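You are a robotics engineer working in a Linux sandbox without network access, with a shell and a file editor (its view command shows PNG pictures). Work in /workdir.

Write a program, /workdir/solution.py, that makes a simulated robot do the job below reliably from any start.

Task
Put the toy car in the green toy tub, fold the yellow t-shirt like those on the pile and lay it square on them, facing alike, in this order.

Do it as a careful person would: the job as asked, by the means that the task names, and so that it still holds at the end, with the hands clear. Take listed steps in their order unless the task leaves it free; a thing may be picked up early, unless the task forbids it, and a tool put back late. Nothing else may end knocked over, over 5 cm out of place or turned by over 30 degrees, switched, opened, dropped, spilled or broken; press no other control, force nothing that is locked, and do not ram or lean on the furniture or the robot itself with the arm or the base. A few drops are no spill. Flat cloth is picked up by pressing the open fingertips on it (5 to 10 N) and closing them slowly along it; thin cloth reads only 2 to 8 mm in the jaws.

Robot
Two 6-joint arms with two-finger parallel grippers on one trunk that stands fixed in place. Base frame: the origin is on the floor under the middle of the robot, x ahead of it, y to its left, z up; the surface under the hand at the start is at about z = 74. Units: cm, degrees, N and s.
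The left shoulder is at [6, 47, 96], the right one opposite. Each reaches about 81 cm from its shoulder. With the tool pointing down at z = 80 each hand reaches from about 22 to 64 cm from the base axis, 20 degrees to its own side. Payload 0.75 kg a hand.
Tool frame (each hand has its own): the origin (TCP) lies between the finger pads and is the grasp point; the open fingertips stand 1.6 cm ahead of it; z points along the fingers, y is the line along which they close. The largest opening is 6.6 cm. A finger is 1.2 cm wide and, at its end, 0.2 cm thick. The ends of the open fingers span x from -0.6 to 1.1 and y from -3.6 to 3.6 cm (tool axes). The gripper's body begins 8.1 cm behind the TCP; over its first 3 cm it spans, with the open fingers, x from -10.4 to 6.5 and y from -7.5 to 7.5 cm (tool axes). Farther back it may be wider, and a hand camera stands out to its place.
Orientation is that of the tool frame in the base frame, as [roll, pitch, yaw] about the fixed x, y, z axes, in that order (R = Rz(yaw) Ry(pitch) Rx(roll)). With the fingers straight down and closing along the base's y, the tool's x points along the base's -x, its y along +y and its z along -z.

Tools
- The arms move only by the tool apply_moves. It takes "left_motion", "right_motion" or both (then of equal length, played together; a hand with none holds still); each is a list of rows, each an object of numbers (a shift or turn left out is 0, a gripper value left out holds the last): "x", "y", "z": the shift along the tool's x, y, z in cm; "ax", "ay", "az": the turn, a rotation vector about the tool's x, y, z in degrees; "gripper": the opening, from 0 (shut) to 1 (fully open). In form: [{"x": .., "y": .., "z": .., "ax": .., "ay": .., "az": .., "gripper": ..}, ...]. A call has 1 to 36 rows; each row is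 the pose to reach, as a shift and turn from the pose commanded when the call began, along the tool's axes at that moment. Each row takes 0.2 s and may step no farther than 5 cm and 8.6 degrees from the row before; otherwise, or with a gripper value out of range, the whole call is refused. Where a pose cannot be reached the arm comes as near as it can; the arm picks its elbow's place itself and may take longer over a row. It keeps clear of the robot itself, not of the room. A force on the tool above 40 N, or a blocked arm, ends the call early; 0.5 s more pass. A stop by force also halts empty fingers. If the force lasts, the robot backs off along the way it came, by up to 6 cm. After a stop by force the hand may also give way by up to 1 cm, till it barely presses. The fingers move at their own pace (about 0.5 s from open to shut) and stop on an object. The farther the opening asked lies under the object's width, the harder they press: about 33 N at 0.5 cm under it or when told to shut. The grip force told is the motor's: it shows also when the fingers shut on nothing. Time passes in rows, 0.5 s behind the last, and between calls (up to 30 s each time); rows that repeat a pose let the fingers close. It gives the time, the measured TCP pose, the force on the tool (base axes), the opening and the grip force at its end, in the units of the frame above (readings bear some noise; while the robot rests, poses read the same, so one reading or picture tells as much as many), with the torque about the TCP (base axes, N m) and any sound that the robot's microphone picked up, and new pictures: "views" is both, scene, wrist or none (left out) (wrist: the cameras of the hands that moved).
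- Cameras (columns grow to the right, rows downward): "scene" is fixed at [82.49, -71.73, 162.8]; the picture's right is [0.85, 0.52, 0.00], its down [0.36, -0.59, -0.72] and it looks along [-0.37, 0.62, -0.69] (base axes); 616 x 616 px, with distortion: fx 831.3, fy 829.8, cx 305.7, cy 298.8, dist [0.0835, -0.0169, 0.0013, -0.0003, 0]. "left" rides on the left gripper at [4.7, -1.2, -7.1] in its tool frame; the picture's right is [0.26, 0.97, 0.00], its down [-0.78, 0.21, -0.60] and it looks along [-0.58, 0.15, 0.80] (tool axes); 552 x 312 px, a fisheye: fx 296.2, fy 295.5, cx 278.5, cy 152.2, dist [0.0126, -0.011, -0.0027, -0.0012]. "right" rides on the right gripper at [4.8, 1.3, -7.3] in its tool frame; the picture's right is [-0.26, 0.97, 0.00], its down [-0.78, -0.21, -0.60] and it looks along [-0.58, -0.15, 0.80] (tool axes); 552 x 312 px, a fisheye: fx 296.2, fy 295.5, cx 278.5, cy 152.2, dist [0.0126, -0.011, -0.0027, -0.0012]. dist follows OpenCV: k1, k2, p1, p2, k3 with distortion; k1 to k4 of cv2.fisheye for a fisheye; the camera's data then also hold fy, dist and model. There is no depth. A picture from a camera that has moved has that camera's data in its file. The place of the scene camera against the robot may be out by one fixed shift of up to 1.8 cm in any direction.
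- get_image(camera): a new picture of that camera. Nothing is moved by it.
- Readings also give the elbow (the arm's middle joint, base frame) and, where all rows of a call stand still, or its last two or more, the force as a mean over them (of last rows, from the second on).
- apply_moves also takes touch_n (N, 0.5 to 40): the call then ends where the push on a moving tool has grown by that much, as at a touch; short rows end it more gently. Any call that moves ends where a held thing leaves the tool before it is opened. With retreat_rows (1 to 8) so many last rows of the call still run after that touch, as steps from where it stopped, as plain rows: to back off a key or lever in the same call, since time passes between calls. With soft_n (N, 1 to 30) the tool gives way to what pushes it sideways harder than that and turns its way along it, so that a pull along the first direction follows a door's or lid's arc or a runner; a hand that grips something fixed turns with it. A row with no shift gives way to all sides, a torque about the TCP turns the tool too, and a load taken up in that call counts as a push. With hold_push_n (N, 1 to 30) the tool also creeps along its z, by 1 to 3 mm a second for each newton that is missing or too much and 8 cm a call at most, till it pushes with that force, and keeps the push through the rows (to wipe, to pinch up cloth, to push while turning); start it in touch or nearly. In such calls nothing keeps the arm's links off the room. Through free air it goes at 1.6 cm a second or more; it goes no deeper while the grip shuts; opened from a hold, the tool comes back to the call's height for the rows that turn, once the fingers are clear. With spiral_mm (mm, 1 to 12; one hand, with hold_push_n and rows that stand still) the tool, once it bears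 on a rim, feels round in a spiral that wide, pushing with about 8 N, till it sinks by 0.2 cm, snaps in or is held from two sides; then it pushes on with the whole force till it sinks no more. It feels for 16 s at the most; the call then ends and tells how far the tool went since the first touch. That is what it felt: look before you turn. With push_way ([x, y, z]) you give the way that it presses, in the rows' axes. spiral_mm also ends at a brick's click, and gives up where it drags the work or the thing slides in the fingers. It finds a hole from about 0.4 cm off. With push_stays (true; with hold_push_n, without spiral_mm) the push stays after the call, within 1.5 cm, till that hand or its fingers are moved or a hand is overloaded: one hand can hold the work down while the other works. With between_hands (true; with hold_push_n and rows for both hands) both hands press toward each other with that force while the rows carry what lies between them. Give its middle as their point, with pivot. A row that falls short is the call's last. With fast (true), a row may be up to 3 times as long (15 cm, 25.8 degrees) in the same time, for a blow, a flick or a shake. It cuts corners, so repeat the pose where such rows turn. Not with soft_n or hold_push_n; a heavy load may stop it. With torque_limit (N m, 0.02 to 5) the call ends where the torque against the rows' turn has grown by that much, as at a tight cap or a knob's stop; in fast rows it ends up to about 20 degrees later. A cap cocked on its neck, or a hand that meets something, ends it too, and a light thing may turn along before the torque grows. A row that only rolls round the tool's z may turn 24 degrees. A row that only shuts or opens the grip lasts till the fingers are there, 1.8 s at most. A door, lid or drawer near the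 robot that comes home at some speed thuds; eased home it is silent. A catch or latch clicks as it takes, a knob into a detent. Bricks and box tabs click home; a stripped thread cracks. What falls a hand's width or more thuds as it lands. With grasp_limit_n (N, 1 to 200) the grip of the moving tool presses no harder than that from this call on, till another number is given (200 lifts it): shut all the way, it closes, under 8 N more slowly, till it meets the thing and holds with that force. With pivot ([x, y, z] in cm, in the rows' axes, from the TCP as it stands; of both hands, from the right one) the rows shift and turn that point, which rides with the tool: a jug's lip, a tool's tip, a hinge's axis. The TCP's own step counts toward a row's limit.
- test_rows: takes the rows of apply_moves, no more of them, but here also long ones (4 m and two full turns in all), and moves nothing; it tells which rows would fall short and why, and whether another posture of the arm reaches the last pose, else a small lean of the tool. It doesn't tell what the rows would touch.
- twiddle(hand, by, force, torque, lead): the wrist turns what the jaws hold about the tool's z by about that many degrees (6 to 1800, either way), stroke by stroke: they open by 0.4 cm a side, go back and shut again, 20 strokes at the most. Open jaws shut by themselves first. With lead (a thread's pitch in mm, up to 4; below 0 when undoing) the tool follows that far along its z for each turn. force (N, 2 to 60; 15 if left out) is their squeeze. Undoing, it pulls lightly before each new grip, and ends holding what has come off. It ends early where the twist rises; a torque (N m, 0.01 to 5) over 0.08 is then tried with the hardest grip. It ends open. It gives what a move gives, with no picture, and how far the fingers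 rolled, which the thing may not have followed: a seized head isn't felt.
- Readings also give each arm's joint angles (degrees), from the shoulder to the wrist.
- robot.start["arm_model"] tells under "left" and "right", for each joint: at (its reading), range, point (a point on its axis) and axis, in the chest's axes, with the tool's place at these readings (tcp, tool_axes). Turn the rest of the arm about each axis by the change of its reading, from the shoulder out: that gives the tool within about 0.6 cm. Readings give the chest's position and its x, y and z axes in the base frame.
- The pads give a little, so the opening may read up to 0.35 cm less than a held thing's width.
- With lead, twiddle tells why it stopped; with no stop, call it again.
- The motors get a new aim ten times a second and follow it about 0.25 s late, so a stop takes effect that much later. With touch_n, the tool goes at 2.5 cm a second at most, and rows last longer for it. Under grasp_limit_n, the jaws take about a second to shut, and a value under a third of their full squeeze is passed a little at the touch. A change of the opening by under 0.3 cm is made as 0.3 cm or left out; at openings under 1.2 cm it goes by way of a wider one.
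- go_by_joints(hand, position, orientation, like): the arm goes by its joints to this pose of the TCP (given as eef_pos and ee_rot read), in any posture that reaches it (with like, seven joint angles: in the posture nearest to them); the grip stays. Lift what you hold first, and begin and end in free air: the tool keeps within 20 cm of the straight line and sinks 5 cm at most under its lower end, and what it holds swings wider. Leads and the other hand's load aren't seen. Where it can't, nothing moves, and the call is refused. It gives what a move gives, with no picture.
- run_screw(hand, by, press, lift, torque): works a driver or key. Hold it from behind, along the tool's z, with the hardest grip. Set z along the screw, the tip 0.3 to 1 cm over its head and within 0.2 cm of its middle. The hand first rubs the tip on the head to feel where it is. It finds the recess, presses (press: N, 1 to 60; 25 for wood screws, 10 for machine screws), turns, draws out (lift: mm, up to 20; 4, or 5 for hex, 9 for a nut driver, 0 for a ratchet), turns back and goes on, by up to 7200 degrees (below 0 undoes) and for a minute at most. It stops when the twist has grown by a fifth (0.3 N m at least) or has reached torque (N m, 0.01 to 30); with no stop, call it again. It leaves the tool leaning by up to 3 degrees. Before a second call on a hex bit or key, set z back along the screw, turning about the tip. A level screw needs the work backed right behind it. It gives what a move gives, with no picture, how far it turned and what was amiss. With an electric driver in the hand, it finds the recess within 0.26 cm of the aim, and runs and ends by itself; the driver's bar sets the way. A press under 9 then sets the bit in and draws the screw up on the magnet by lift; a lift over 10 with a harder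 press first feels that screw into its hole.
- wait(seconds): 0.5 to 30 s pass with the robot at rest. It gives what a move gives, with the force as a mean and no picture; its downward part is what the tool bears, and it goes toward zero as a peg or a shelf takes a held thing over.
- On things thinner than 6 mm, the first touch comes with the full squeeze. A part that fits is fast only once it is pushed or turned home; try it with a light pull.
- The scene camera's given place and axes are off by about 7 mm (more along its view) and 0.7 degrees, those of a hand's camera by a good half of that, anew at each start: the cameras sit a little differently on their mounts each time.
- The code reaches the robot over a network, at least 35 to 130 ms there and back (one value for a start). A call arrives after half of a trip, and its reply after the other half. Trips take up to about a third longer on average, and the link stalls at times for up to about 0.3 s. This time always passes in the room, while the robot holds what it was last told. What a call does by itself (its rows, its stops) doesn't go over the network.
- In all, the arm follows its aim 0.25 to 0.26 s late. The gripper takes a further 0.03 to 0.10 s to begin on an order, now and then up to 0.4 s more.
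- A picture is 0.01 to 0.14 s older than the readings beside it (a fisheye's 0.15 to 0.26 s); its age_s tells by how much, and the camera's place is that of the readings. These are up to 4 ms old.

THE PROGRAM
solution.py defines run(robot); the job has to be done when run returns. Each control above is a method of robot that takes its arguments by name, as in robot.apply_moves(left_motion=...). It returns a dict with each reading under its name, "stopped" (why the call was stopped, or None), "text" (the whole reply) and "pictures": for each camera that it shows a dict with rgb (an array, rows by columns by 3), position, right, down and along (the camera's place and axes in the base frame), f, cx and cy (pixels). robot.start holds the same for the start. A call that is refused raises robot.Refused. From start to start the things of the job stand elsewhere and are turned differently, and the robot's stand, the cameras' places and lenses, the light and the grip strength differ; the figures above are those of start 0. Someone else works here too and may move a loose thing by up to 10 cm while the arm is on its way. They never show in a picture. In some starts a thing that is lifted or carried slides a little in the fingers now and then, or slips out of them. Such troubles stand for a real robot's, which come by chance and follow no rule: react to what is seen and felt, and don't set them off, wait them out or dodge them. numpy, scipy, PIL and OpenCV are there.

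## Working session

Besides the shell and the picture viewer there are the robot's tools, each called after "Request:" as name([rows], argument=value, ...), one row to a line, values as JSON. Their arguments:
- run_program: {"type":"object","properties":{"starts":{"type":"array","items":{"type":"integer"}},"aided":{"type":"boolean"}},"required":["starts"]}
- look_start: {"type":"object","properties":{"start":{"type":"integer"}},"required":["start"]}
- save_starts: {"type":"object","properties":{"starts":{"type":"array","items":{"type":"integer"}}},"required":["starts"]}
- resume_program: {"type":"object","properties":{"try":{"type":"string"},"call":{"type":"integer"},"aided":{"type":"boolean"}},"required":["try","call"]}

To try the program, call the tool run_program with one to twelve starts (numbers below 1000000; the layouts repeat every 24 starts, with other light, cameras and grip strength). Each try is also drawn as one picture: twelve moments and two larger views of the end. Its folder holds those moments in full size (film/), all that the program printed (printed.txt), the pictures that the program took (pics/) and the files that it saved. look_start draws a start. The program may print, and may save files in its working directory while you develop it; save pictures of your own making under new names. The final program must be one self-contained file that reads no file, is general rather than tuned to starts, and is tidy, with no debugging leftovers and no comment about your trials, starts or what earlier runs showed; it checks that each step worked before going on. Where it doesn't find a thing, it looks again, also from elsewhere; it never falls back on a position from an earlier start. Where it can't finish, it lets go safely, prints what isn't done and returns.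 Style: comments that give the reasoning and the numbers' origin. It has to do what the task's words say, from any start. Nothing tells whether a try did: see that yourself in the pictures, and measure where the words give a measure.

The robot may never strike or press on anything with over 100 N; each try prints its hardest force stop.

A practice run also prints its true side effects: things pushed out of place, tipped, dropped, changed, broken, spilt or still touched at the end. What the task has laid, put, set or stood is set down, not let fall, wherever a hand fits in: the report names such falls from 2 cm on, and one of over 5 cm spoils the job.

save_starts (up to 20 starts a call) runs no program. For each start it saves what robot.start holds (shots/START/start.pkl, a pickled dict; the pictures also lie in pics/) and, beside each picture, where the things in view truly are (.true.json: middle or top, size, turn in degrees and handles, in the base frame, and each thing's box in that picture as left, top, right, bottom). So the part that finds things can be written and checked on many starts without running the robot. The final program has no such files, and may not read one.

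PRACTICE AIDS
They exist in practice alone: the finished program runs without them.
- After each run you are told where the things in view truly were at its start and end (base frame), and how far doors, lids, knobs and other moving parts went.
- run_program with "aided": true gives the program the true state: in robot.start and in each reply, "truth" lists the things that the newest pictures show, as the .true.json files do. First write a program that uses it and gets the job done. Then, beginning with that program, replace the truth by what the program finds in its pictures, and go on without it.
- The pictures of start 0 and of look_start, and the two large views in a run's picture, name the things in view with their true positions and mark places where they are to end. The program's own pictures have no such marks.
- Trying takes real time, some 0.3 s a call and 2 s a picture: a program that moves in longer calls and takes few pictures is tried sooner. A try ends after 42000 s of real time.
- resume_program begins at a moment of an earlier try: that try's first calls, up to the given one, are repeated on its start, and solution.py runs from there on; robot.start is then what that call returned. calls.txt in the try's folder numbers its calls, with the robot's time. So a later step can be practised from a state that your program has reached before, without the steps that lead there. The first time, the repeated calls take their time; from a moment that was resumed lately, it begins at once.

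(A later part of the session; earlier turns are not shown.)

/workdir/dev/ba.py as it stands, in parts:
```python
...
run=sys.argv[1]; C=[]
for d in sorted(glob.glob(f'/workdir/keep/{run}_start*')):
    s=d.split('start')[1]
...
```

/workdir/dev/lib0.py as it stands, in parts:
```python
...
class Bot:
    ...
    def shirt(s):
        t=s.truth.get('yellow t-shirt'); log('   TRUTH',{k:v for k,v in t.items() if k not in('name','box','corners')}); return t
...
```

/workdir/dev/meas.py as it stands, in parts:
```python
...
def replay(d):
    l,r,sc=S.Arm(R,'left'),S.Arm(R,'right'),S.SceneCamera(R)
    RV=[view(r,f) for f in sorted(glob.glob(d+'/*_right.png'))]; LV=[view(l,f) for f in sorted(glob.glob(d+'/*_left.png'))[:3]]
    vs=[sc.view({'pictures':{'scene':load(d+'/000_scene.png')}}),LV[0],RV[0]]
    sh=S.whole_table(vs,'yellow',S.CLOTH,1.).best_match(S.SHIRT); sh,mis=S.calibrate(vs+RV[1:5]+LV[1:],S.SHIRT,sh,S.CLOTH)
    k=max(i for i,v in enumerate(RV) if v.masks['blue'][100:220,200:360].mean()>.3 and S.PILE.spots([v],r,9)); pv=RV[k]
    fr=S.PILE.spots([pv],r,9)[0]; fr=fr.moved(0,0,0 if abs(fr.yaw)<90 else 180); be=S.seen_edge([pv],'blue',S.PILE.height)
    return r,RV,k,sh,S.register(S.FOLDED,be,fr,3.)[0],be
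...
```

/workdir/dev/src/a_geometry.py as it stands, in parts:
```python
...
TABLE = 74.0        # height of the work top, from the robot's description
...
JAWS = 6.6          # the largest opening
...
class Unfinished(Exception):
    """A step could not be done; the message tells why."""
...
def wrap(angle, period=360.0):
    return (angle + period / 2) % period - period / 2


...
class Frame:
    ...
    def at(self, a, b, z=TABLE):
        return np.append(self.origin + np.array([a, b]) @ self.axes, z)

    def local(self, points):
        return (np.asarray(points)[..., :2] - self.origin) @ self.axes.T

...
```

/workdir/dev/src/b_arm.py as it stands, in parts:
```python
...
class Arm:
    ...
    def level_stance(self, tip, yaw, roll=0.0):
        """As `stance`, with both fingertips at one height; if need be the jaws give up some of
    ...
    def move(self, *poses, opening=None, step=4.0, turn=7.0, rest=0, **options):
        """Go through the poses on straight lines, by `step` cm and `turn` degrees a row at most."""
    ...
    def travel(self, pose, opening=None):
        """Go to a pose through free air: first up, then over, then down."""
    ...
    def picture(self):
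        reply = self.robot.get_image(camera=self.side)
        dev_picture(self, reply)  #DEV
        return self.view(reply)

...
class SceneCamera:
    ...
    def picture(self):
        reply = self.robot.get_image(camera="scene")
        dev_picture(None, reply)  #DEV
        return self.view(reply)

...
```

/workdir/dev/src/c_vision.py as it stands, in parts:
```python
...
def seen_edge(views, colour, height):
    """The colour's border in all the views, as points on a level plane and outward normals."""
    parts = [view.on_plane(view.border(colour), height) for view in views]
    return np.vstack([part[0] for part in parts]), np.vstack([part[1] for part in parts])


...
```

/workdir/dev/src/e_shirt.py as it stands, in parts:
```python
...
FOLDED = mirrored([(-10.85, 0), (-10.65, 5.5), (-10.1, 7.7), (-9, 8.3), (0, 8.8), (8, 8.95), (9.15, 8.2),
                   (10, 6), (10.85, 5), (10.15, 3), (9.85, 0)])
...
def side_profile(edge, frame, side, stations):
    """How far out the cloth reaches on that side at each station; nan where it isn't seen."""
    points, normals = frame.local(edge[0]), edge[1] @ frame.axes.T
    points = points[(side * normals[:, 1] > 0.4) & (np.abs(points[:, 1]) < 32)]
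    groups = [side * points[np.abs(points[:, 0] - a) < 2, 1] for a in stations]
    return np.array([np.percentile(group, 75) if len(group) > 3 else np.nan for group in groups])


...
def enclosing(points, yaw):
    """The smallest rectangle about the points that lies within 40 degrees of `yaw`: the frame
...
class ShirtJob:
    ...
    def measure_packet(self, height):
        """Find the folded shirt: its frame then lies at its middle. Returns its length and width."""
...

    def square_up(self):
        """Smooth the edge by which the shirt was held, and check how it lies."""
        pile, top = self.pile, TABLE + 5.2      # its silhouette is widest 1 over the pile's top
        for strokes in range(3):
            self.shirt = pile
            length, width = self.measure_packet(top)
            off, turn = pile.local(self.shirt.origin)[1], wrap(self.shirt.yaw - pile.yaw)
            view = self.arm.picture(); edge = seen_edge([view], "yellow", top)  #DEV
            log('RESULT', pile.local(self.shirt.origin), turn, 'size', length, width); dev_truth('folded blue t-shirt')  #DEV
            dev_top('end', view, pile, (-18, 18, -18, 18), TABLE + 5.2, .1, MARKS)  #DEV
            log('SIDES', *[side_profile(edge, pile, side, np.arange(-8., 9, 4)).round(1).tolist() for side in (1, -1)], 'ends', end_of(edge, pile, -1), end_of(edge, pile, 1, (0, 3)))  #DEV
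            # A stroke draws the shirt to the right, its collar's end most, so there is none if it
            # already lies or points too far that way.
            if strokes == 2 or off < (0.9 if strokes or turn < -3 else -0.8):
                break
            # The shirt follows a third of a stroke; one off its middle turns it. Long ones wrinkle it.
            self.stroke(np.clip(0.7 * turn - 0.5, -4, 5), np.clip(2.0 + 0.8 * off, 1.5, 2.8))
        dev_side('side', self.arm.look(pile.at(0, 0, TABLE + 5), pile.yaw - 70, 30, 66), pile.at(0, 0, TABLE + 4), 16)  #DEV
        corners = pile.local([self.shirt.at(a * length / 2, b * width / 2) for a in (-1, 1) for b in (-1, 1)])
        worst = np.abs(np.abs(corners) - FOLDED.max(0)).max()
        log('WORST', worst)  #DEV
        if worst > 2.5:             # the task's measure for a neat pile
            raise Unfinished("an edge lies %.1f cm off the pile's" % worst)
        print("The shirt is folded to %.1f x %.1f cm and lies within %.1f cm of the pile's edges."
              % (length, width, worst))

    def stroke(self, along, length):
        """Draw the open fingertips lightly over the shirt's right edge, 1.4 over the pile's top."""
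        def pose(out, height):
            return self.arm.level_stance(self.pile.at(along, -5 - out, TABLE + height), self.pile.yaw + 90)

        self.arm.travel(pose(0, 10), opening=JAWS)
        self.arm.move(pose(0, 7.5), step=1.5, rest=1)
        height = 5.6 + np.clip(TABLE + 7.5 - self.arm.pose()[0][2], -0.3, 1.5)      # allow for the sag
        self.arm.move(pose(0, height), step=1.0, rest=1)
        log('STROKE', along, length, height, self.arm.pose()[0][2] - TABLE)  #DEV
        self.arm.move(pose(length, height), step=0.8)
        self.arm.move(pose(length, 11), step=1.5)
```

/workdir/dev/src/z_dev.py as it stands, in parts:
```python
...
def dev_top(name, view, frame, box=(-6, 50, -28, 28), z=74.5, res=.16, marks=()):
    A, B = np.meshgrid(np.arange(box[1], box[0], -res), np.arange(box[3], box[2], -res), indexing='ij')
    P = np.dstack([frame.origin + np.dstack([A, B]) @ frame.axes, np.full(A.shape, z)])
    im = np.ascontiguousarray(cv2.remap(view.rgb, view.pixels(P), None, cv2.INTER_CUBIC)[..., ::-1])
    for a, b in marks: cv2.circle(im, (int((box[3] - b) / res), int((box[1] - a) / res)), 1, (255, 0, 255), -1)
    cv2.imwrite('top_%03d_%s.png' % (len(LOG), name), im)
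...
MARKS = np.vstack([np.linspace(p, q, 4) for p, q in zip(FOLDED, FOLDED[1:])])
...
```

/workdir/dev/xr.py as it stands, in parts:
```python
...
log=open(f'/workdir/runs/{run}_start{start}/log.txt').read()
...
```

View /workdir/dev/s.jpg

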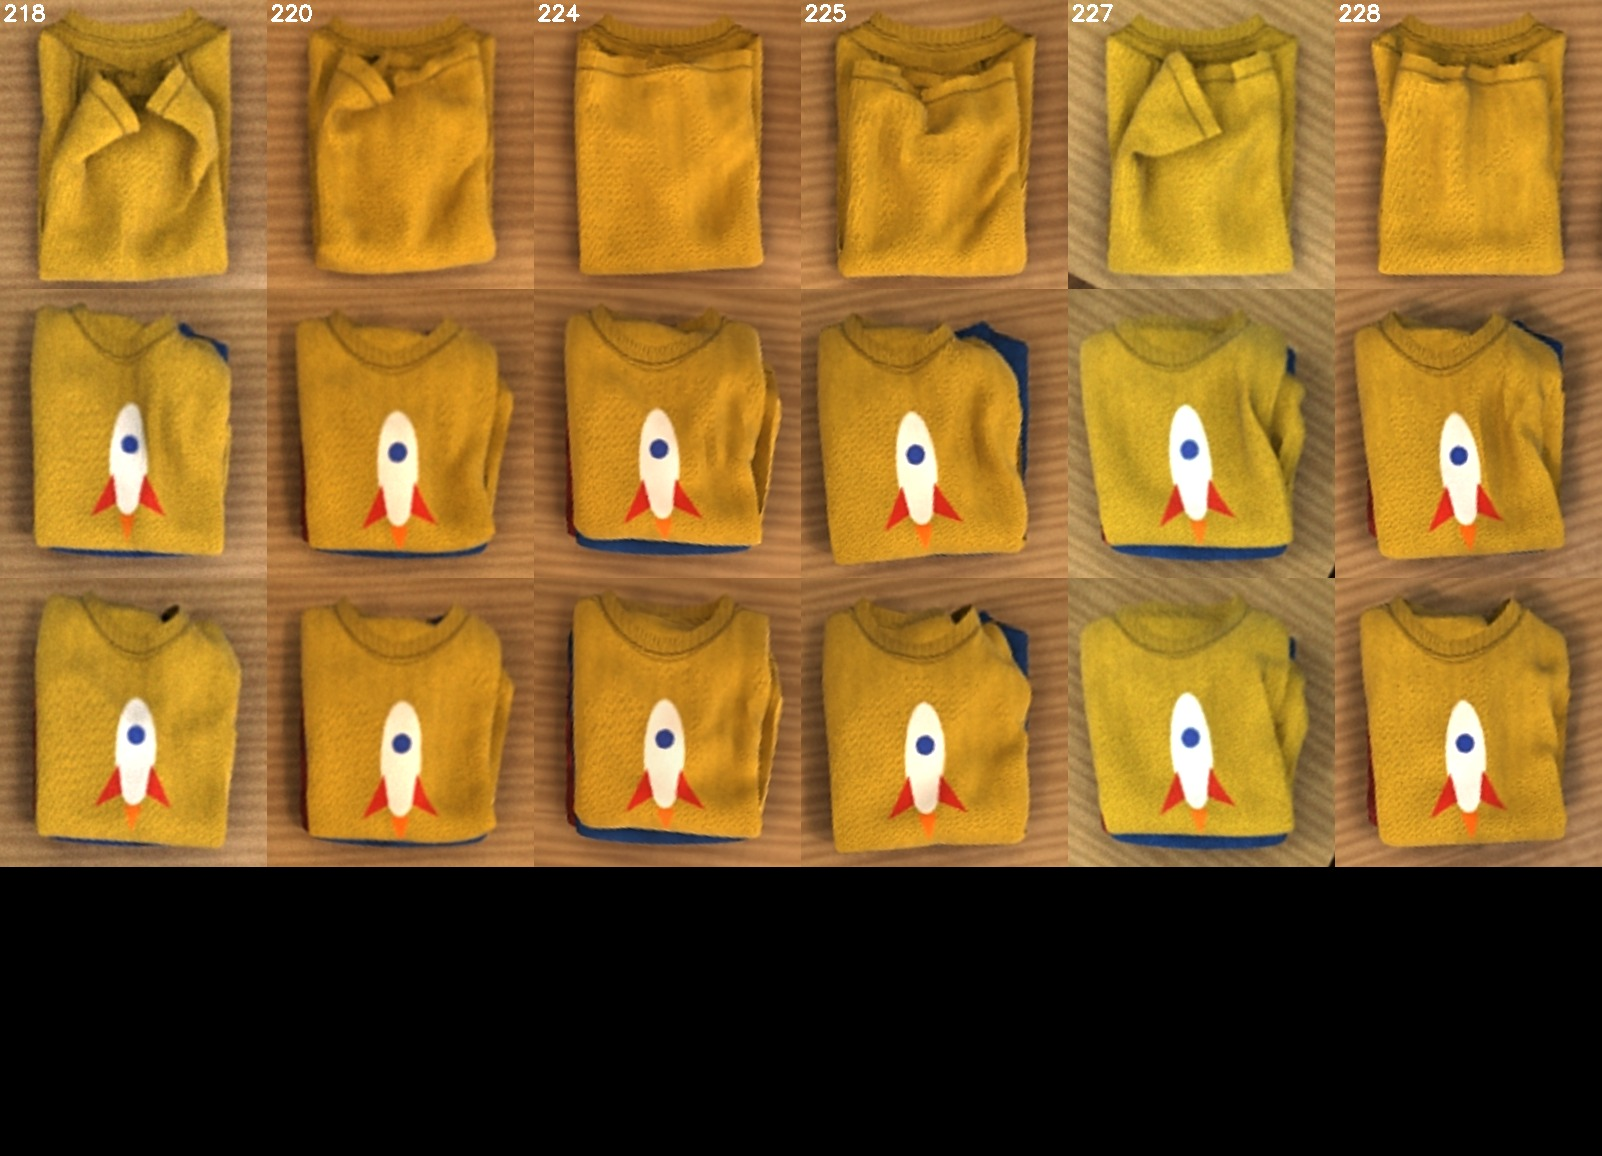

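View /workdir/dev/s2.jpg

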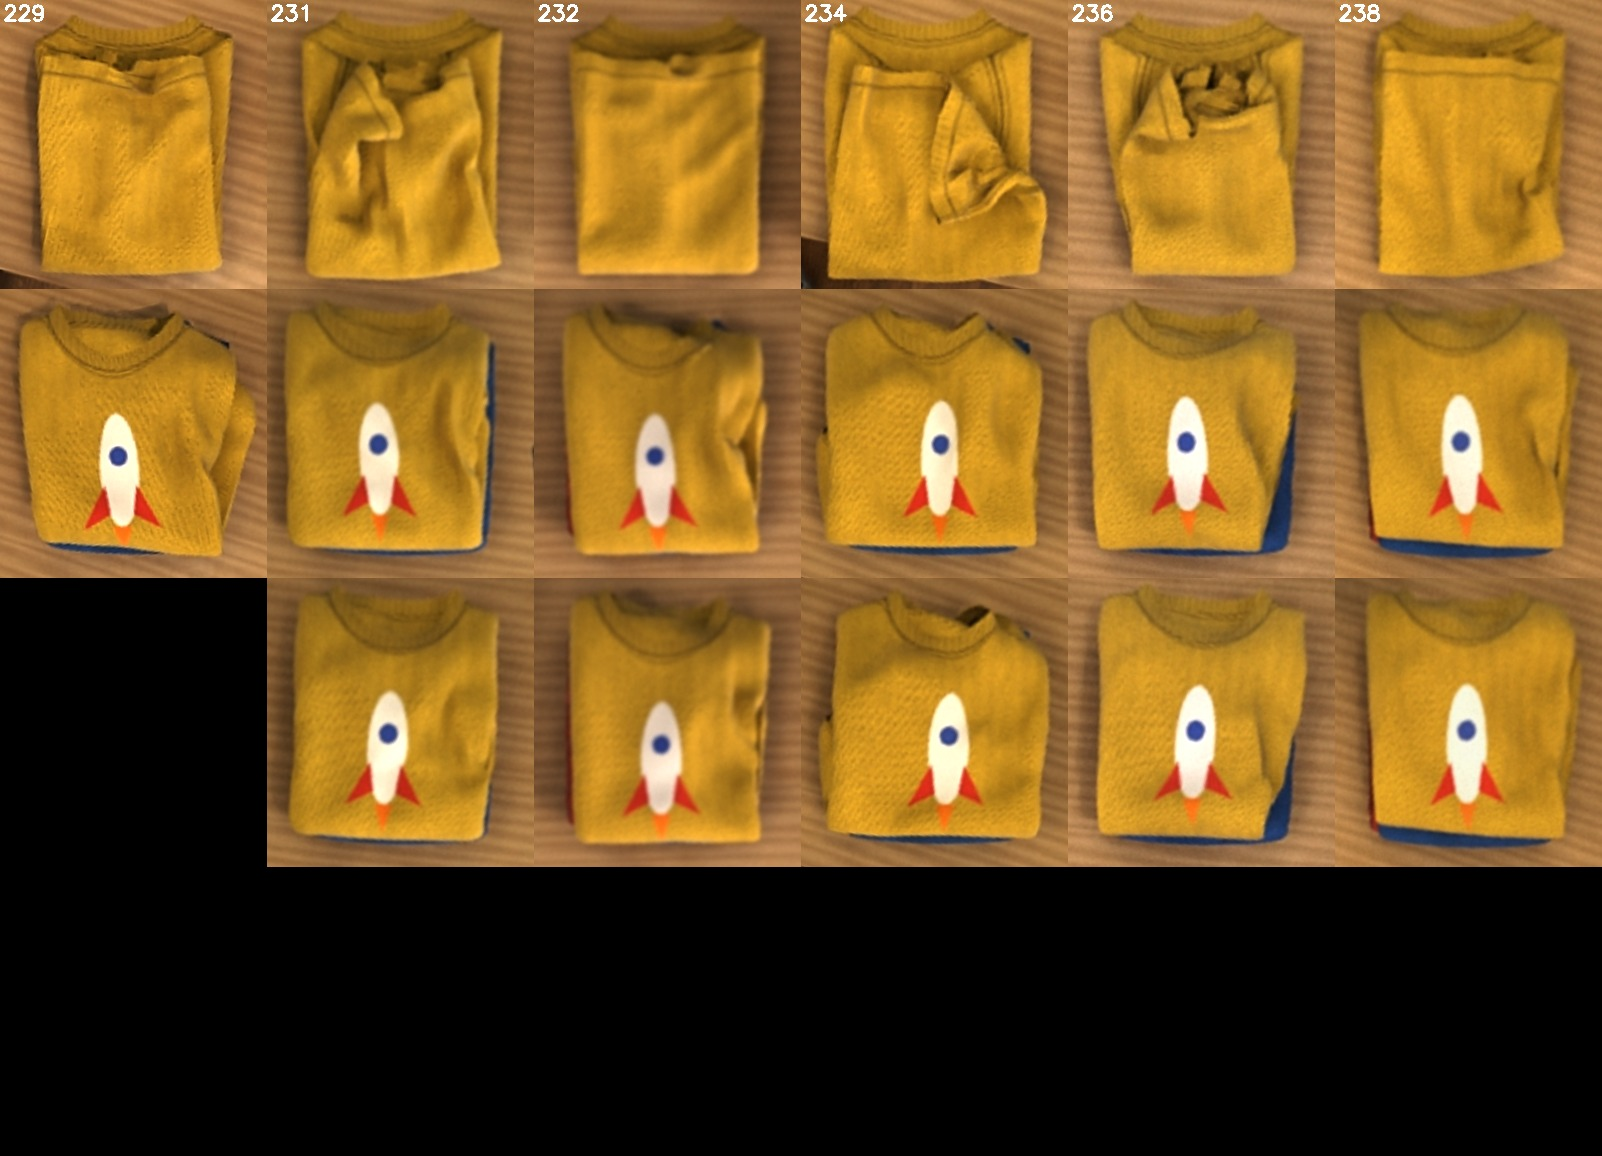

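```bash
cd /workdir && cat > dev/bat.py <<'E'
import sys; sys.path.insert(0,'/workdir/dev'); from meas import *
run=sys.argv[1]
for d in sorted(glob.glob(f'/workdir/keep/{run}_start*')):
    s=d.split('start')[1]; r,RV,k,sh,pile,be=replay(d)
    print(s,'pile',pile.origin.round(1),round(pile.yaw),'dist %.0f'%np.linalg.norm(pile.origin-r.shoulder[:2]))
    for v in RV[k+1:]:
        e=S.seen_edge([v],'yellow',79.2); fr,L,W=S.enclosing(e[0],pile.yaw)
        if pile.local(fr.origin)[1]>8: continue
        st=np.array([-7,-2,2,7.])
        print('    box %.1f x %.1f turn %4.1f off %4.1f'%(L,W,S.wrap(fr.yaw-pile.yaw),pile.local(fr.origin)[1]),'left',(S.side_profile(e,pile,1,st)-8.95).round(1),'right',(S.side_profile(e,pile,-1,st)-8.95).round(1))
E
python3 dev/bat.py 061; grep -n "square_up" -A38 dev/src/e_shirt.py | sed -n 42,100p; grep -h "stroke<" runs/059_start1{68,70,73,79}/log.txt
```

```text
218 pile [ 36.3 -68.1] -6 dist 37
    box 21.4 x 18.1 turn -3.0 off  0.4 left [0.1 0.1 0.2 0.2] right [-0.9 -0.4 -0.4 -1.2]
    box 21.5 x 18.3 turn -4.5 off -0.0 left [-0.1 -0.1 -0.2 -0.3] right [-0.6  0.1  0.4 -0.4]
220 pile [ 49.5 -59.4] -6 dist 45
    box 20.9 x 19.4 turn -1.0 off -0.3 left [-0.4 -0.2  0.1  0.3] right [-0.8  0.   1.  -0.5]
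    box 21.0 x 19.0 turn -2.0 off -0.4 left [-0.5 -0.6 -0.3 -0.1] right [-0.7  0.2  1.  -0.1]
224 pile [ 36.4 -62.4] 1 dist 34
    box 20.9 x 19.3 turn -1.5 off -0.3 left [-0.5 -0.2  0.   0.2] right [-0.3  0.4  1.  -0. ]
    box 21.3 x 18.6 turn -1.0 off -0.8 left [-0.7 -0.7 -0.6 -0.6] right [-0.2  0.7  1.1  0.3]
225 pile [ 43.1 -59.8] -12 dist 39
    box 22.1 x 17.9 turn  4.0 off  1.3 left [0.8 1.1 1.4 1.4] right [-0.8 -1.4 -1.4 -3. ]
    box 22.5 x 18.5 turn  3.0 off  0.6 left [0.4 0.7 1.  1. ] right [-0.7 -0.7 -0.5 -2.4]
227 pile [ 47.3 -73.7] 27 dist 49
    box 20.9 x 19.8 turn  2.5 off  0.7 left [0.3 1.1 1.6 1.7] right [-0.8  0.1  0.1 -1.6]
    box 21.0 x 20.1 turn  1.5 off  0.6 left [0.2 1.  1.6 1.8] right [-0.7  0.3  0.5 -1.2]
228 pile [ 39.9 -51.3] -20 dist 34
    box 21.8 x 18.4 turn  3.5 off  0.5 left [-0.3  0.3  0.6  1.1] right [-0.5 -0.6 -0.4 -1.1]
    box 22.0 x 18.5 turn  2.5 off  0.1 left [-0.5 -0.1  0.2  0.7] right [-0.3 -0.3  0.  -0.3]
229 pile [ 41.1 -63.4] 15 dist 39
    box 21.4 x 21.5 turn -4.0 off -0.1 left [-0.   0.6  1.   1.2] right [-0.6  1.   1.9  0. ]
231 pile [ 42.8 -59.6] 4 dist 39
    box 21.8 x 18.1 turn  0.0 off  1.3 left [1.3 1.3 1.4 1.3] right [-1.8 -1.3 -1.3 -1.5]
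    box 22.2 x 18.3 turn -2.5 off  0.6 left [1.1 0.7 0.6 0.4] right [-1.3 -0.5 -0.3 -0.6]
232 pile [ 41.6 -63.5] -4 dist 39
    box 22.0 x 18.0 turn  0.0 off  0.3 left [-0.3  0.1  0.2  0.3] right [-1.  -0.6 -0.3 -0.7]
    box 22.4 x 17.6 turn -1.0 off -0.0 left [-0.5 -0.3 -0.3 -0.3] right [-0.8 -0.4 -0.3 -0. ]
234 pile [ 42.1 -60.5] 15 dist 39
    box 21.1 x 19.9 turn -2.0 off  0.5 left [1.2 1.6 0.8 0.6] right [ 0.1  0.3  0.5 -0. ]
    box 21.7 x 20.2 turn -4.5 off -0.0 left [ 1.1  1.3  0.3 -0.1] right [0.5 1.  1.2 0.5]
236 pile [ 49.1 -54.3] 3 dist 44
    box 22.0 x 18.8 turn  0.0 off  0.7 left [0.8 0.9 0.9 1.1] right [-2.9 -1.6 -0.4 -0.7]
    box 22.1 x 18.7 turn -1.5 off  0.1 left [0.5 0.3 0.1 0.2] right [-2.2 -0.8  0.3  0.3]
238 pile [ 49.1 -69.7] 14 dist 49
    box 21.3 x 19.3 turn  0.5 off -0.1 left [-0.  -0.   0.4  0.7] right [-0.3  0.1  0.4  0.6]
    box 21.6 x 19.2 turn -1.0 off -0.4 left [-0.2 -0.2 -0.1  0.1] right [-0.1  0.6  0.9  0.7]
472-        """Smooth the edge by which the shirt was held, and check how it lies."""
473-        pile, top = self.pile, TABLE + 5.2      # its silhouette is widest 1 over the pile's top
474-        for strokes in range(3):
475-            self.shirt = pile
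476-            length, width = self.measure_packet(top)
477-            off, turn = pile.local(self.shirt.origin)[1], wrap(self.shirt.yaw - pile.yaw)
478-            view = self.arm.picture(); edge = seen_edge([view], "yellow", top)  #DEV
479-            log('RESULT', pile.local(self.shirt.origin), turn, 'size', length, width); dev_truth('folded blue t-shirt')  #DEV
480-            dev_top('end', view, pile, (-18, 18, -18, 18), TABLE + 5.2, .1, MARKS)  #DEV
481-            log('SIDES', *[side_profile(edge, pile, side, np.arange(-8., 9, 4)).round(1).tolist() for side in (1, -1)], 'ends', end_of(edge, pile, -1), end_of(edge, pile, 1, (0, 3)))  #DEV
482-            # A stroke draws the shirt to the right, its collar's end most, so there is none if it
483-            # already lies or points too far that way.
484-            if strokes == 2 or off < (0.9 if strokes or turn < -3 else -0.8):
485-                break
486-            # The shirt follows a third of a stroke; one off its middle turns it. Long ones wrinkle it.
487-            self.stroke(np.clip(0.7 * turn - 0.5, -4, 5), np.clip(2.0 + 0.8 * off, 1.5, 2.8))
488-        dev_side('side', self.arm.look(pile.at(0, 0, TABLE + 5), pile.yaw - 70, 30, 66), pile.at(0, 0, TABLE + 4), 16)  #DEV
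489-        corners = pile.local([self.shirt.at(a * length / 2, b * width / 2) for a in (-1, 1) for b in (-1, 1)])
490-        worst = np.abs(np.abs(corners) - FOLDED.max(0)).max()
491-        log('WORST', worst)  #DEV
492-        if worst > 2.5:             # the task's measure for a neat pile
493-            raise Unfinished("an edge lies %.1f cm off the pile's" % worst)
494-        print("The shirt is folded to %.1f x %.1f cm and lies within %.1f cm of the pile's edges."
495-              % (length, width, worst))
496-
497-    def stroke(self, along, length):
498-        """Draw the open fingertips lightly over the shirt's right edge, 1.4 over the pile's top."""
499-        def pose(out, height):
500-            return self.arm.level_stance(self.pile.at(along, -5 - out, TABLE + height), self.pile.yaw + 90)
501-
502-        self.arm.travel(pose(0, 10), opening=JAWS)
503-        self.arm.move(pose(0, 7.5), step=1.5, rest=1)
504-        height = 5.6 + np.clip(TABLE + 7.5 - self.arm.pose()[0][2], -0.3, 1.5)      # allow for the sag
505-        self.arm.move(pose(0, height), step=1.0, rest=1)
506-        log('STROKE', along, length, height, self.arm.pose()[0][2] - TABLE)  #DEV
507-        self.arm.move(pose(length, height), step=0.8)
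508-        self.arm.move(pose(length, 11), step=1.5)
149 stroke<square_up r 265.2 [ 48.6 -72.3  84.2] err [-0.3  0.7  0.3] F [-8.2, 6.1, 1.2] op 6.6 0.0  
150 stroke<square_up r 266.4 [ 48.6 -72.3  81.7] err [0.1 0.5 0.8] F [1.5, 0.7, 3.8] op 6.6 0.2  
151 stroke<square_up r 267.8 [ 48.6 -72.3  79.5] err [0.1 0.4 0.7] F [1.1, -0.3, 3.6] op 6.6 0.1  
152 stroke<square_up r 269.2 [ 47.8 -74.7  79.5] err [-0.2  0.7  0.3] F [-8.0, 7.8, 2.7] op 6.6 0.0  
153 stroke<square_up r 270.5 [ 47.9 -74.7  85.2] err [-0.3  0.5 -1.1] F [1.4, 0.1, -5.4] op 6.6 0.1  
147 stroke<square_up r 283.6 [ 36.6 -72.   83.9] err [0.3 0.5 0.1] F [-2.9, 4.1, 1.9] op 6.6 0.0  
148 stroke<square_up r 284.8 [ 36.6 -72.   81.4] err [0.6 0.2 0.4] F [1.7, -0.9, 3.7] op 6.6 0.0  
149 stroke<square_up r 286.2 [ 36.6 -72.   79.2] err [0.6 0.2 0.5] F [1.9, -2.0, 2.9] op 6.6 0.0  
150 stroke<square_up r 287.5 [ 36.4 -74.3  79.1] err [0.6 1.1 0.2] F [-5.7, 9.2, 4.5] op 6.6 0.1  
151 stroke<square_up r 288.9 [ 36.4 -74.3  84.8] err [ 0.1  0.8 -0.9] F [-1.7, 1.0, -5.3] op 6.6 0.0  
159 stroke<square_up r 296.7 [ 50.2 -69.   83.9] err [-0.4  1.  -0.1] F [-10.0, 4.3, 0.2] op 6.59 0.1  
160 stroke<square_up r 297.8 [ 50.2 -68.9  81.4] err [-0.1  0.8  0.3] F [1.5, -0.3, 2.9] op 6.59 0.2  
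161 stroke<square_up r 299.2 [ 50.2 -68.9  79.2] err [0.1 0.7 0.4] F [0.6, -0.5, 4.9] op 6.59 0.0  
162 stroke<square_up r 300.5 [ 51.1 -71.6  79.1] err [-0.1  1.5  0.1] F [-11.0, 7.3, 3.9] op 6.59 0.1  
163 stroke<square_up r 301.9 [ 51.1 -71.7  84.8] err [-0.4  1.1 -1.5] F [1.3, -0.7, -4.6] op 6.59 0.0  
144 stroke<square_up r 279.1 [ 50.3 -77.7  84. ] err [-0.6  0.2  0.3] F [-11.7, 7.8, 0.6] op 6.6 0.2  
145 stroke<square_up r 280.2 [ 50.3 -77.7  81.5] err [-0.2 -0.   0.8] F [1.3, -0.9, 3.9] op 6.6 0.0  
146 stroke<square_up r 281.6 [ 50.3 -77.7  79.3] err [-0.2  0.1  0.8] F [1.3, -0.6, 3.9] op 6.6 0.1  
147 stroke<square_up r 282.8 [ 51.2 -79.4  79.3] err [-0.1  0.9  0.4] F [-11.7, 10.7, 1.2] op 6.6 0.0  
148 stroke<square_up r 284.2 [ 51.2 -79.4  85. ] err [-0.3  0.8 -1.3] F [1.9, 0.1, -4.2] op 6.6 0.0  
```

```bash
cd /workdir && cp -r dev/src dev/src_061 && python3 - <<'E'
p='dev/src/e_shirt.py'; s=open(p).read()
i=s.index('    def square_up(self):')
s=s[:i]+'''    def square_up(self):
        """The grip leaves the upper half dented and a little to the left of the lower one.
        Stroke it to the right until its shoulders lie over the pile's, and check the result."""
        pile, (half_length, half_width) = self.pile, FOLDED.max(0)
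        height, before = 5.6, np.inf            # 1.4 over the pile's top, the fingers just take hold
        for strokes in range(5):
            self.shirt = pile
            length, width = self.measure_packet(TABLE + 5.2)    # it is widest 1 over the pile's top
            # Measure near the two ends: at the grip the lower half may hide where the upper one lies.
            left, right = (np.nan_to_num(side_profile(self.edge, pile, side, [-7, 7]) - half_width)
                           for side in (1, -1))
            near, far = (left - right) / 2
            off = max(far, left[1])
            view = self.arm.picture(); log('RESULT', pile.local(self.shirt.origin), 'size', length, width, left, right)  #DEV
            dev_top('end', view, pile, (-18, 18, -18, 18), TABLE + 5.2, .1, MARKS)  #DEV
            # A stroke moves the shoulders by about 0.6. The first also smooths, so it may overshoot.
            if strokes == 4 or off < (0.5 if strokes else -0.3) or left[1] < -0.8:
                break
            if before - off < 0.25:             # the last one hardly touched
                height = max(height - 0.5, 4.8)
            # Stroke nearer the end that lies farther off. Strokes over 3 long wrinkle the cloth.
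            self.stroke(np.clip(3 * (far - near) - 0.5, -4, 5), np.clip(1.8 + 0.7 * off, 1.5, 2.8), height)
            before = off
        corners = pile.local([self.shirt.at(a * length / 2, b * width / 2) for a in (-1, 1) for b in (-1, 1)])
        worst = np.abs(np.abs(corners) - [half_length, half_width]).max()
        report = "is folded to %.1f x %.1f cm and lies within %.1f cm of the pile's edges" % (length, width, worst)
        if max(worst, abs(length - 2 * half_length), abs(width - 2 * half_width)) > 2.5:    # the task's measure
            raise Unfinished("it " + report)
        print("The shirt %s." % report)

    def stroke(self, along, length, height):
        """Draw the open fingertips lightly over the shirt's right edge."""
        def pose(out, up):
            return self.arm.level_stance(self.pile.at(along, -5 - out, TABLE + up), self.pile.yaw + 90)

        self.arm.travel(pose(0, 10), opening=JAWS)
        self.arm.move(pose(0, 7.5), step=1.5, rest=1)
        height += np.clip(TABLE + 7.5 - self.arm.pose()[0][2], -0.3, 1.5)       # allow for the sag
        self.arm.move(pose(0, height), step=1.0, rest=1)
        log('STROKE', along, length, height, self.arm.pose()[0][2] - TABLE)  #DEV
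        self.arm.move(pose(length, height), step=0.8)
        self.arm.move(pose(length, 11), step=1.5)
'''
open(p,'w').write(s)
E
diff <(tail -5 dev/src_061/e_shirt.py) <(tail -5 dev/src/e_shirt.py); grep -n "def turn_hem" -A26 dev/src/e_shirt.py; cat dev/xr.py dev/build.py dev/fk.sh; tail -5 runs/061_start229/calls.txt; cat dev/x/k3.py | head -30
```

```text
1c1
<         height = 5.6 + np.clip(TABLE + 7.5 - self.arm.pose()[0][2], -0.3, 1.5)      # allow for the sag
---
>         height += np.clip(TABLE + 7.5 - self.arm.pose()[0][2], -0.3, 1.5)       # allow for the sag
349:    def turn_hem(self, strip, start, goal):
350-        """Lead the held hem along the strip in a high arch, from which it hangs straight."""
351-        def pose(a, height, most=70):
352-            """The fingers point back along the trailing cloth as far as the reach allows. They turn
353-            about the hem's own line alone: any twist flips one of its corners over."""
354-            tip = strip.at(a, 0, TABLE + height)
355-            turns = (tool(strip.yaw + 90, 0, roll) for roll in range(most, -62, -2))
356-            return next(((tip, axes) for axes in turns if self.arm.reaches(tip, axes)), None)
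357-
358-        span = goal - start
359-        # The arch rises 12 over a ramp up to the packet's top, and never lifts more cloth than it has passed.
360-        arch = [pose(start + span * t, 0.3 + 3.7 * t + min(12 * min(1, 1.3 * np.sin(np.pi * t)), t * span),
361-                     int(70 * min(1, 5 * t))) for t in np.linspace(0, 1, 17)[1:]]
362-        arch = [step for step in arch + [pose(goal, 3)] if step]
363-        log('ARCH', [(round(np.degrees(np.arctan2(-w[1][:, 2] @ strip.ahead, -w[1][2, 2]))), round(np.degrees(np.arcsin(-w[1][2, 0]))), round(np.degrees(np.arcsin(-w[1][:, 0] @ strip.ahead)))) for w in [self.arm.goal()] + arch[1::2]])  #DEV
364-        self.lead(arch, step=1.5)
365-        # The pinched ridge would fall back on itself, so the opening fingers sweep it on forward.
366-        self.arm.move(pose(goal + 1.2, 3) or arch[-1], opening=3.0, step=0.6, rest=1)
367-        sweep = [pose(goal + a, height) for a, height in ((3, 3), (4.5, 3), (6, 3), (7, 8))]
368-        log('SWEEP', [bool(x) for x in sweep], len(arch))  #DEV
369-        self.arm.move(*[step for step in sweep if step], step=1.2)
370-
371-    # -- laying on the pile
372-
373-    def measure_packet(self, height):
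374-        """Find the folded shirt: its frame then lies at its middle. Returns its length and width."""
375-        view = self.arm.look(self.shirt.at(0, 0, height), self.shirt.yaw, 44, 5)
"""xr.py run start call exp V : builds an experiment for resume_program, state taken from that try's log"""
import sys,glob,pickle,base64,re,os
run,start,call,exp,V=sys.argv[1:6]; call=int(call)
first=pickle.load(open(f'/workdir/shots/{int(start)%24}/start.pkl','rb'))
first={k:v for k,v in first.items() if k!='pictures'}|{'pictures':{c:{'position':list(map(float,p['position']))} for c,p in first['pictures'].items()}}
log=open(f'/workdir/runs/{run}_start{start}/log.txt').read()
fault=[float(x) for x in re.search(r'CALIB \[[^\]]*\] \[([^\]]*)\]',log).group(1).split()]
st=dict(first=first,fault=dict(right=fault,left=[0]*15),size=None)
for l in log.split('\n'):
    m=re.match(r'(\d+) \w+<',l)
    if m and int(m[1])>call: break
    n=[float(x) for x in re.findall(r'-?\d+\.?\d*',l)]
    if l.startswith('PILE'): st['pile']=n[:3]
    if l.startswith(('TRACK','STRIP','PACKET')): st['shirt']=n[:3]
    if l.startswith('PACKET'): st['size']=n[3:5]
print(st['pile'],st['shirt'],st['size'])
src=''.join(open(f).read() for f in sorted(glob.glob('/workdir/dev/src/*.py')))+'\nV = '+V+'\nSIZE = %r\nSTATE = %r\n'%(st['size'],base64.b64encode(pickle.dumps(st,2)))+open('/workdir/dev/x/base.py').read()+open('/workdir/dev/x/'+exp+'.py').read()
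compile(src,'s','exec'); open('/workdir/solution.py','w').write(src)
os.system(f'python3 /workdir/dev/dry.py {int(start)%24}')
import glob,sys,re
final='final' in sys.argv
fs=sorted(glob.glob('/workdir/dev/src/*.py')); out=''
for f in fs:
    if final and f.endswith('z_dev.py'): continue
    out+=open(f).read()
if final: out=''.join(l for l in out.splitlines(True) if not l.rstrip().endswith('#DEV')); out=out.rstrip()+'\n'
open('/workdir/solution.py' if 'tmp' not in sys.argv else '/tmp/sol.py','w').write(out)
#!/bin/bash
# dry run of solution.py on the given layouts (default all), in parallel; prints warnings and chosen log lines
L=${L:-$(seq 0 23)}
echo $L | tr ' ' '\n' | xargs -P $(nproc) -I{} sh -c 'FK=/tmp/fk/{} OMP_NUM_THREADS=1 OPENBLAS_NUM_THREADS=1 python3 /workdir/dev/fake.py {} > /tmp/fk/out{}.txt 2>&1'
for n in $L; do echo "$(tail -4 /tmp/fk/out$n.txt | tr '\n' ' ') $(grep -hE "${1:-NOT DONE}" /tmp/fk/$n/log.txt 2>/dev/null | tr '\n' ' ')" | cut -c1-260; done
148 271.8 s apply_moves
149 274.8 s apply_moves
150 274.9 s get_image
151 277.5 s apply_moves
152 278.5 s apply_moves

def run(robot):
    restore(robot); pile = job.pile
    if P.get('watch'): observer(pile.at(0, 12, 77), np.array(P.get('from', [36, -12, 112.])))
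    job.put_on_pile(); left.park(); P['tol'] = 9; job.square_up()
```

```bash
cd /workdir && cat > dev/hs.py <<'E'
import sys; sys.path.insert(0,'/workdir/dev'); from meas import *
run=sys.argv[1]; C=[]
for d in sorted(glob.glob(f'/workdir/keep/{run}_start*')):
    s=d.split('start')[1]
    if sys.argv[2:] and s not in sys.argv[2:]: continue
    r,RV,k,sh,pile,be=replay(d); st=None; pk=None
    for v in RV[5:k]:
        e=S.seen_edge([v],'yellow',74.5)
        if len(e[0])<200: continue
        fr,L,W=S.enclosing(e[0],sh.yaw)
        if L>40 and W<25: st=(v,fr); pk=None
        elif st and not pk and 18<L<30: pk=(v,fr)
    c=np.vstack([top(*st,74.5,(-24,24,-12,12),.09)[0],top(*pk,74.5,(-13,13,-12,12),.09)[0]]); cv2.putText(c,'%s x%.0f'%(s,st[1].at(-22,0)[0]),(3,20),0,.7,(255,255,255),2); C.append(c)
cv2.imwrite('/workdir/dev/s.jpg',np.vstack([np.hstack(C[:6]),np.hstack(C[6:])]),[1,92])
E
python3 dev/hs.py 061
```

```text
(no output)
```

View /workdir/dev/s.jpg

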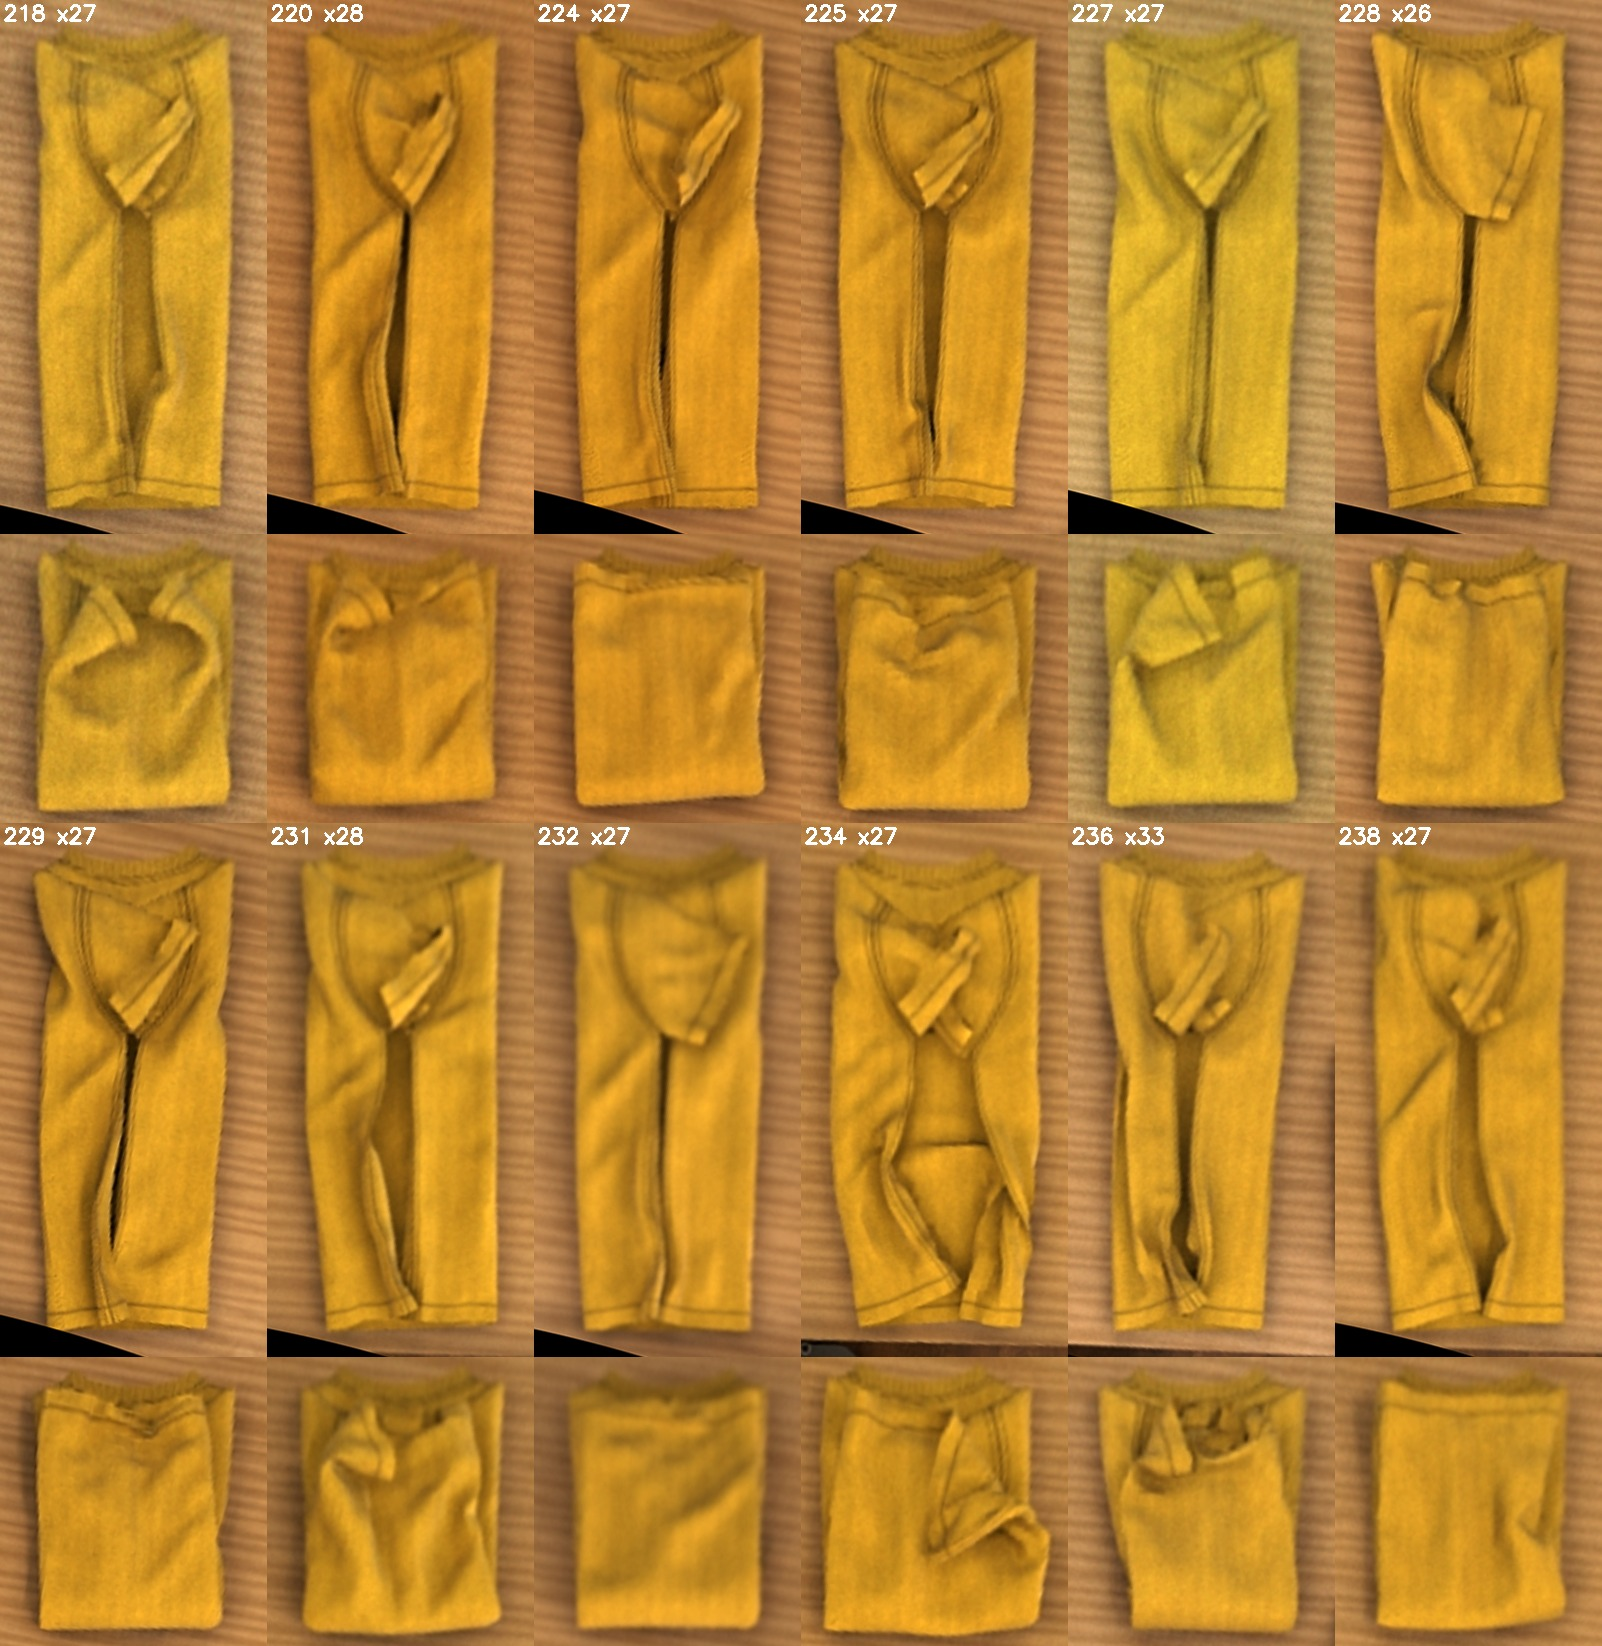

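```bash
cd /workdir && python3 dev/build.py final && awk 'length>120' solution.py; grep -c "DEV\|log(" solution.py; grep -n "log(" solution.py; mkdir -p /tmp/fk; time dev/fk.sh; cp solution.py dev/final_062.py
```

```text
1
423:        redness, yellowness = np.log(red / green), np.log(green / blue)
The shirt is folded to 21.7 x 18.0 cm and lies within 0.1 cm of the pile's edges. 0 t 240 stage 6  
The shirt is folded to 21.6 x 18.0 cm and lies within 0.1 cm of the pile's edges. 1 t 256 stage 6  
The shirt is folded to 21.7 x 18.0 cm and lies within 0.1 cm of the pile's edges. 2 t 255 stage 6  
The shirt is folded to 21.7 x 18.0 cm and lies within 0.1 cm of the pile's edges. 3 t 264 stage 6  
The shirt is folded to 21.7 x 18.0 cm and lies within 0.1 cm of the pile's edges. 4 t 262 stage 6  
The shirt is folded to 21.7 x 18.0 cm and lies within 0.1 cm of the pile's edges. 5 t 259 stage 6  
The shirt is folded to 21.6 x 18.0 cm and lies within 0.1 cm of the pile's edges. 6 t 257 stage 6  
The shirt is folded to 21.7 x 18.0 cm and lies within 0.2 cm of the pile's edges. 7 t 251 stage 6  
The shirt is folded to 21.7 x 18.0 cm and lies within 0.2 cm of the pile's edges. 8 t 255 stage 6  
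The shirt is folded to 21.7 x 18.0 cm and lies within 0.1 cm of the pile's edges. 9 t 241 stage 6  
The shirt is folded to 21.7 x 18.0 cm and lies within 0.2 cm of the pile's edges. 10 t 258 stage 6  
The shirt is folded to 21.6 x 18.0 cm and lies within 0.2 cm of the pile's edges. 11 t 259 stage 6  
The shirt is folded to 21.7 x 18.1 cm and lies within 0.1 cm of the pile's edges. 12 t 271 stage 6  
The shirt is folded to 21.7 x 18.0 cm and lies within 0.3 cm of the pile's edges. 13 t 255 stage 6  
The shirt is folded to 21.7 x 18.0 cm and lies within 0.3 cm of the pile's edges. 14 t 263 stage 6  
The shirt is folded to 21.7 x 18.0 cm and lies within 0.2 cm of the pile's edges. 15 t 254 stage 6  
The shirt is folded to 21.7 x 18.0 cm and lies within 0.2 cm of the pile's edges. 16 t 252 stage 6  
The shirt is folded to 21.6 x 18.0 cm and lies within 0.2 cm of the pile's edges. 17 t 255 stage 6  
The shirt is folded to 21.7 x 18.0 cm and lies within 0.1 cm of the pile's edges. 18 t 259 stage 6  
The shirt is folded to 21.7 x 18.0 cm and lies within 0.1 cm of the pile's edges. 19 t 268 stage 6  
The shirt is folded to 21.7 x 18.0 cm and lies within 0.1 cm of the pile's edges. 20 t 254 stage 6  
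The shirt is folded to 21.7 x 18.0 cm and lies within 0.1 cm of the pile's edges. 21 t 271 stage 6  
The shirt is folded to 21.7 x 18.0 cm and lies within 0.1 cm of the pile's edges. 22 t 249 stage 6  
The shirt is folded to 21.7 x 18.0 cm and lies within 0.2 cm of the pile's edges. 23 t 255 stage 6  
real	1m15.125s
user	2m11.998s
sys	0m14.448s
```

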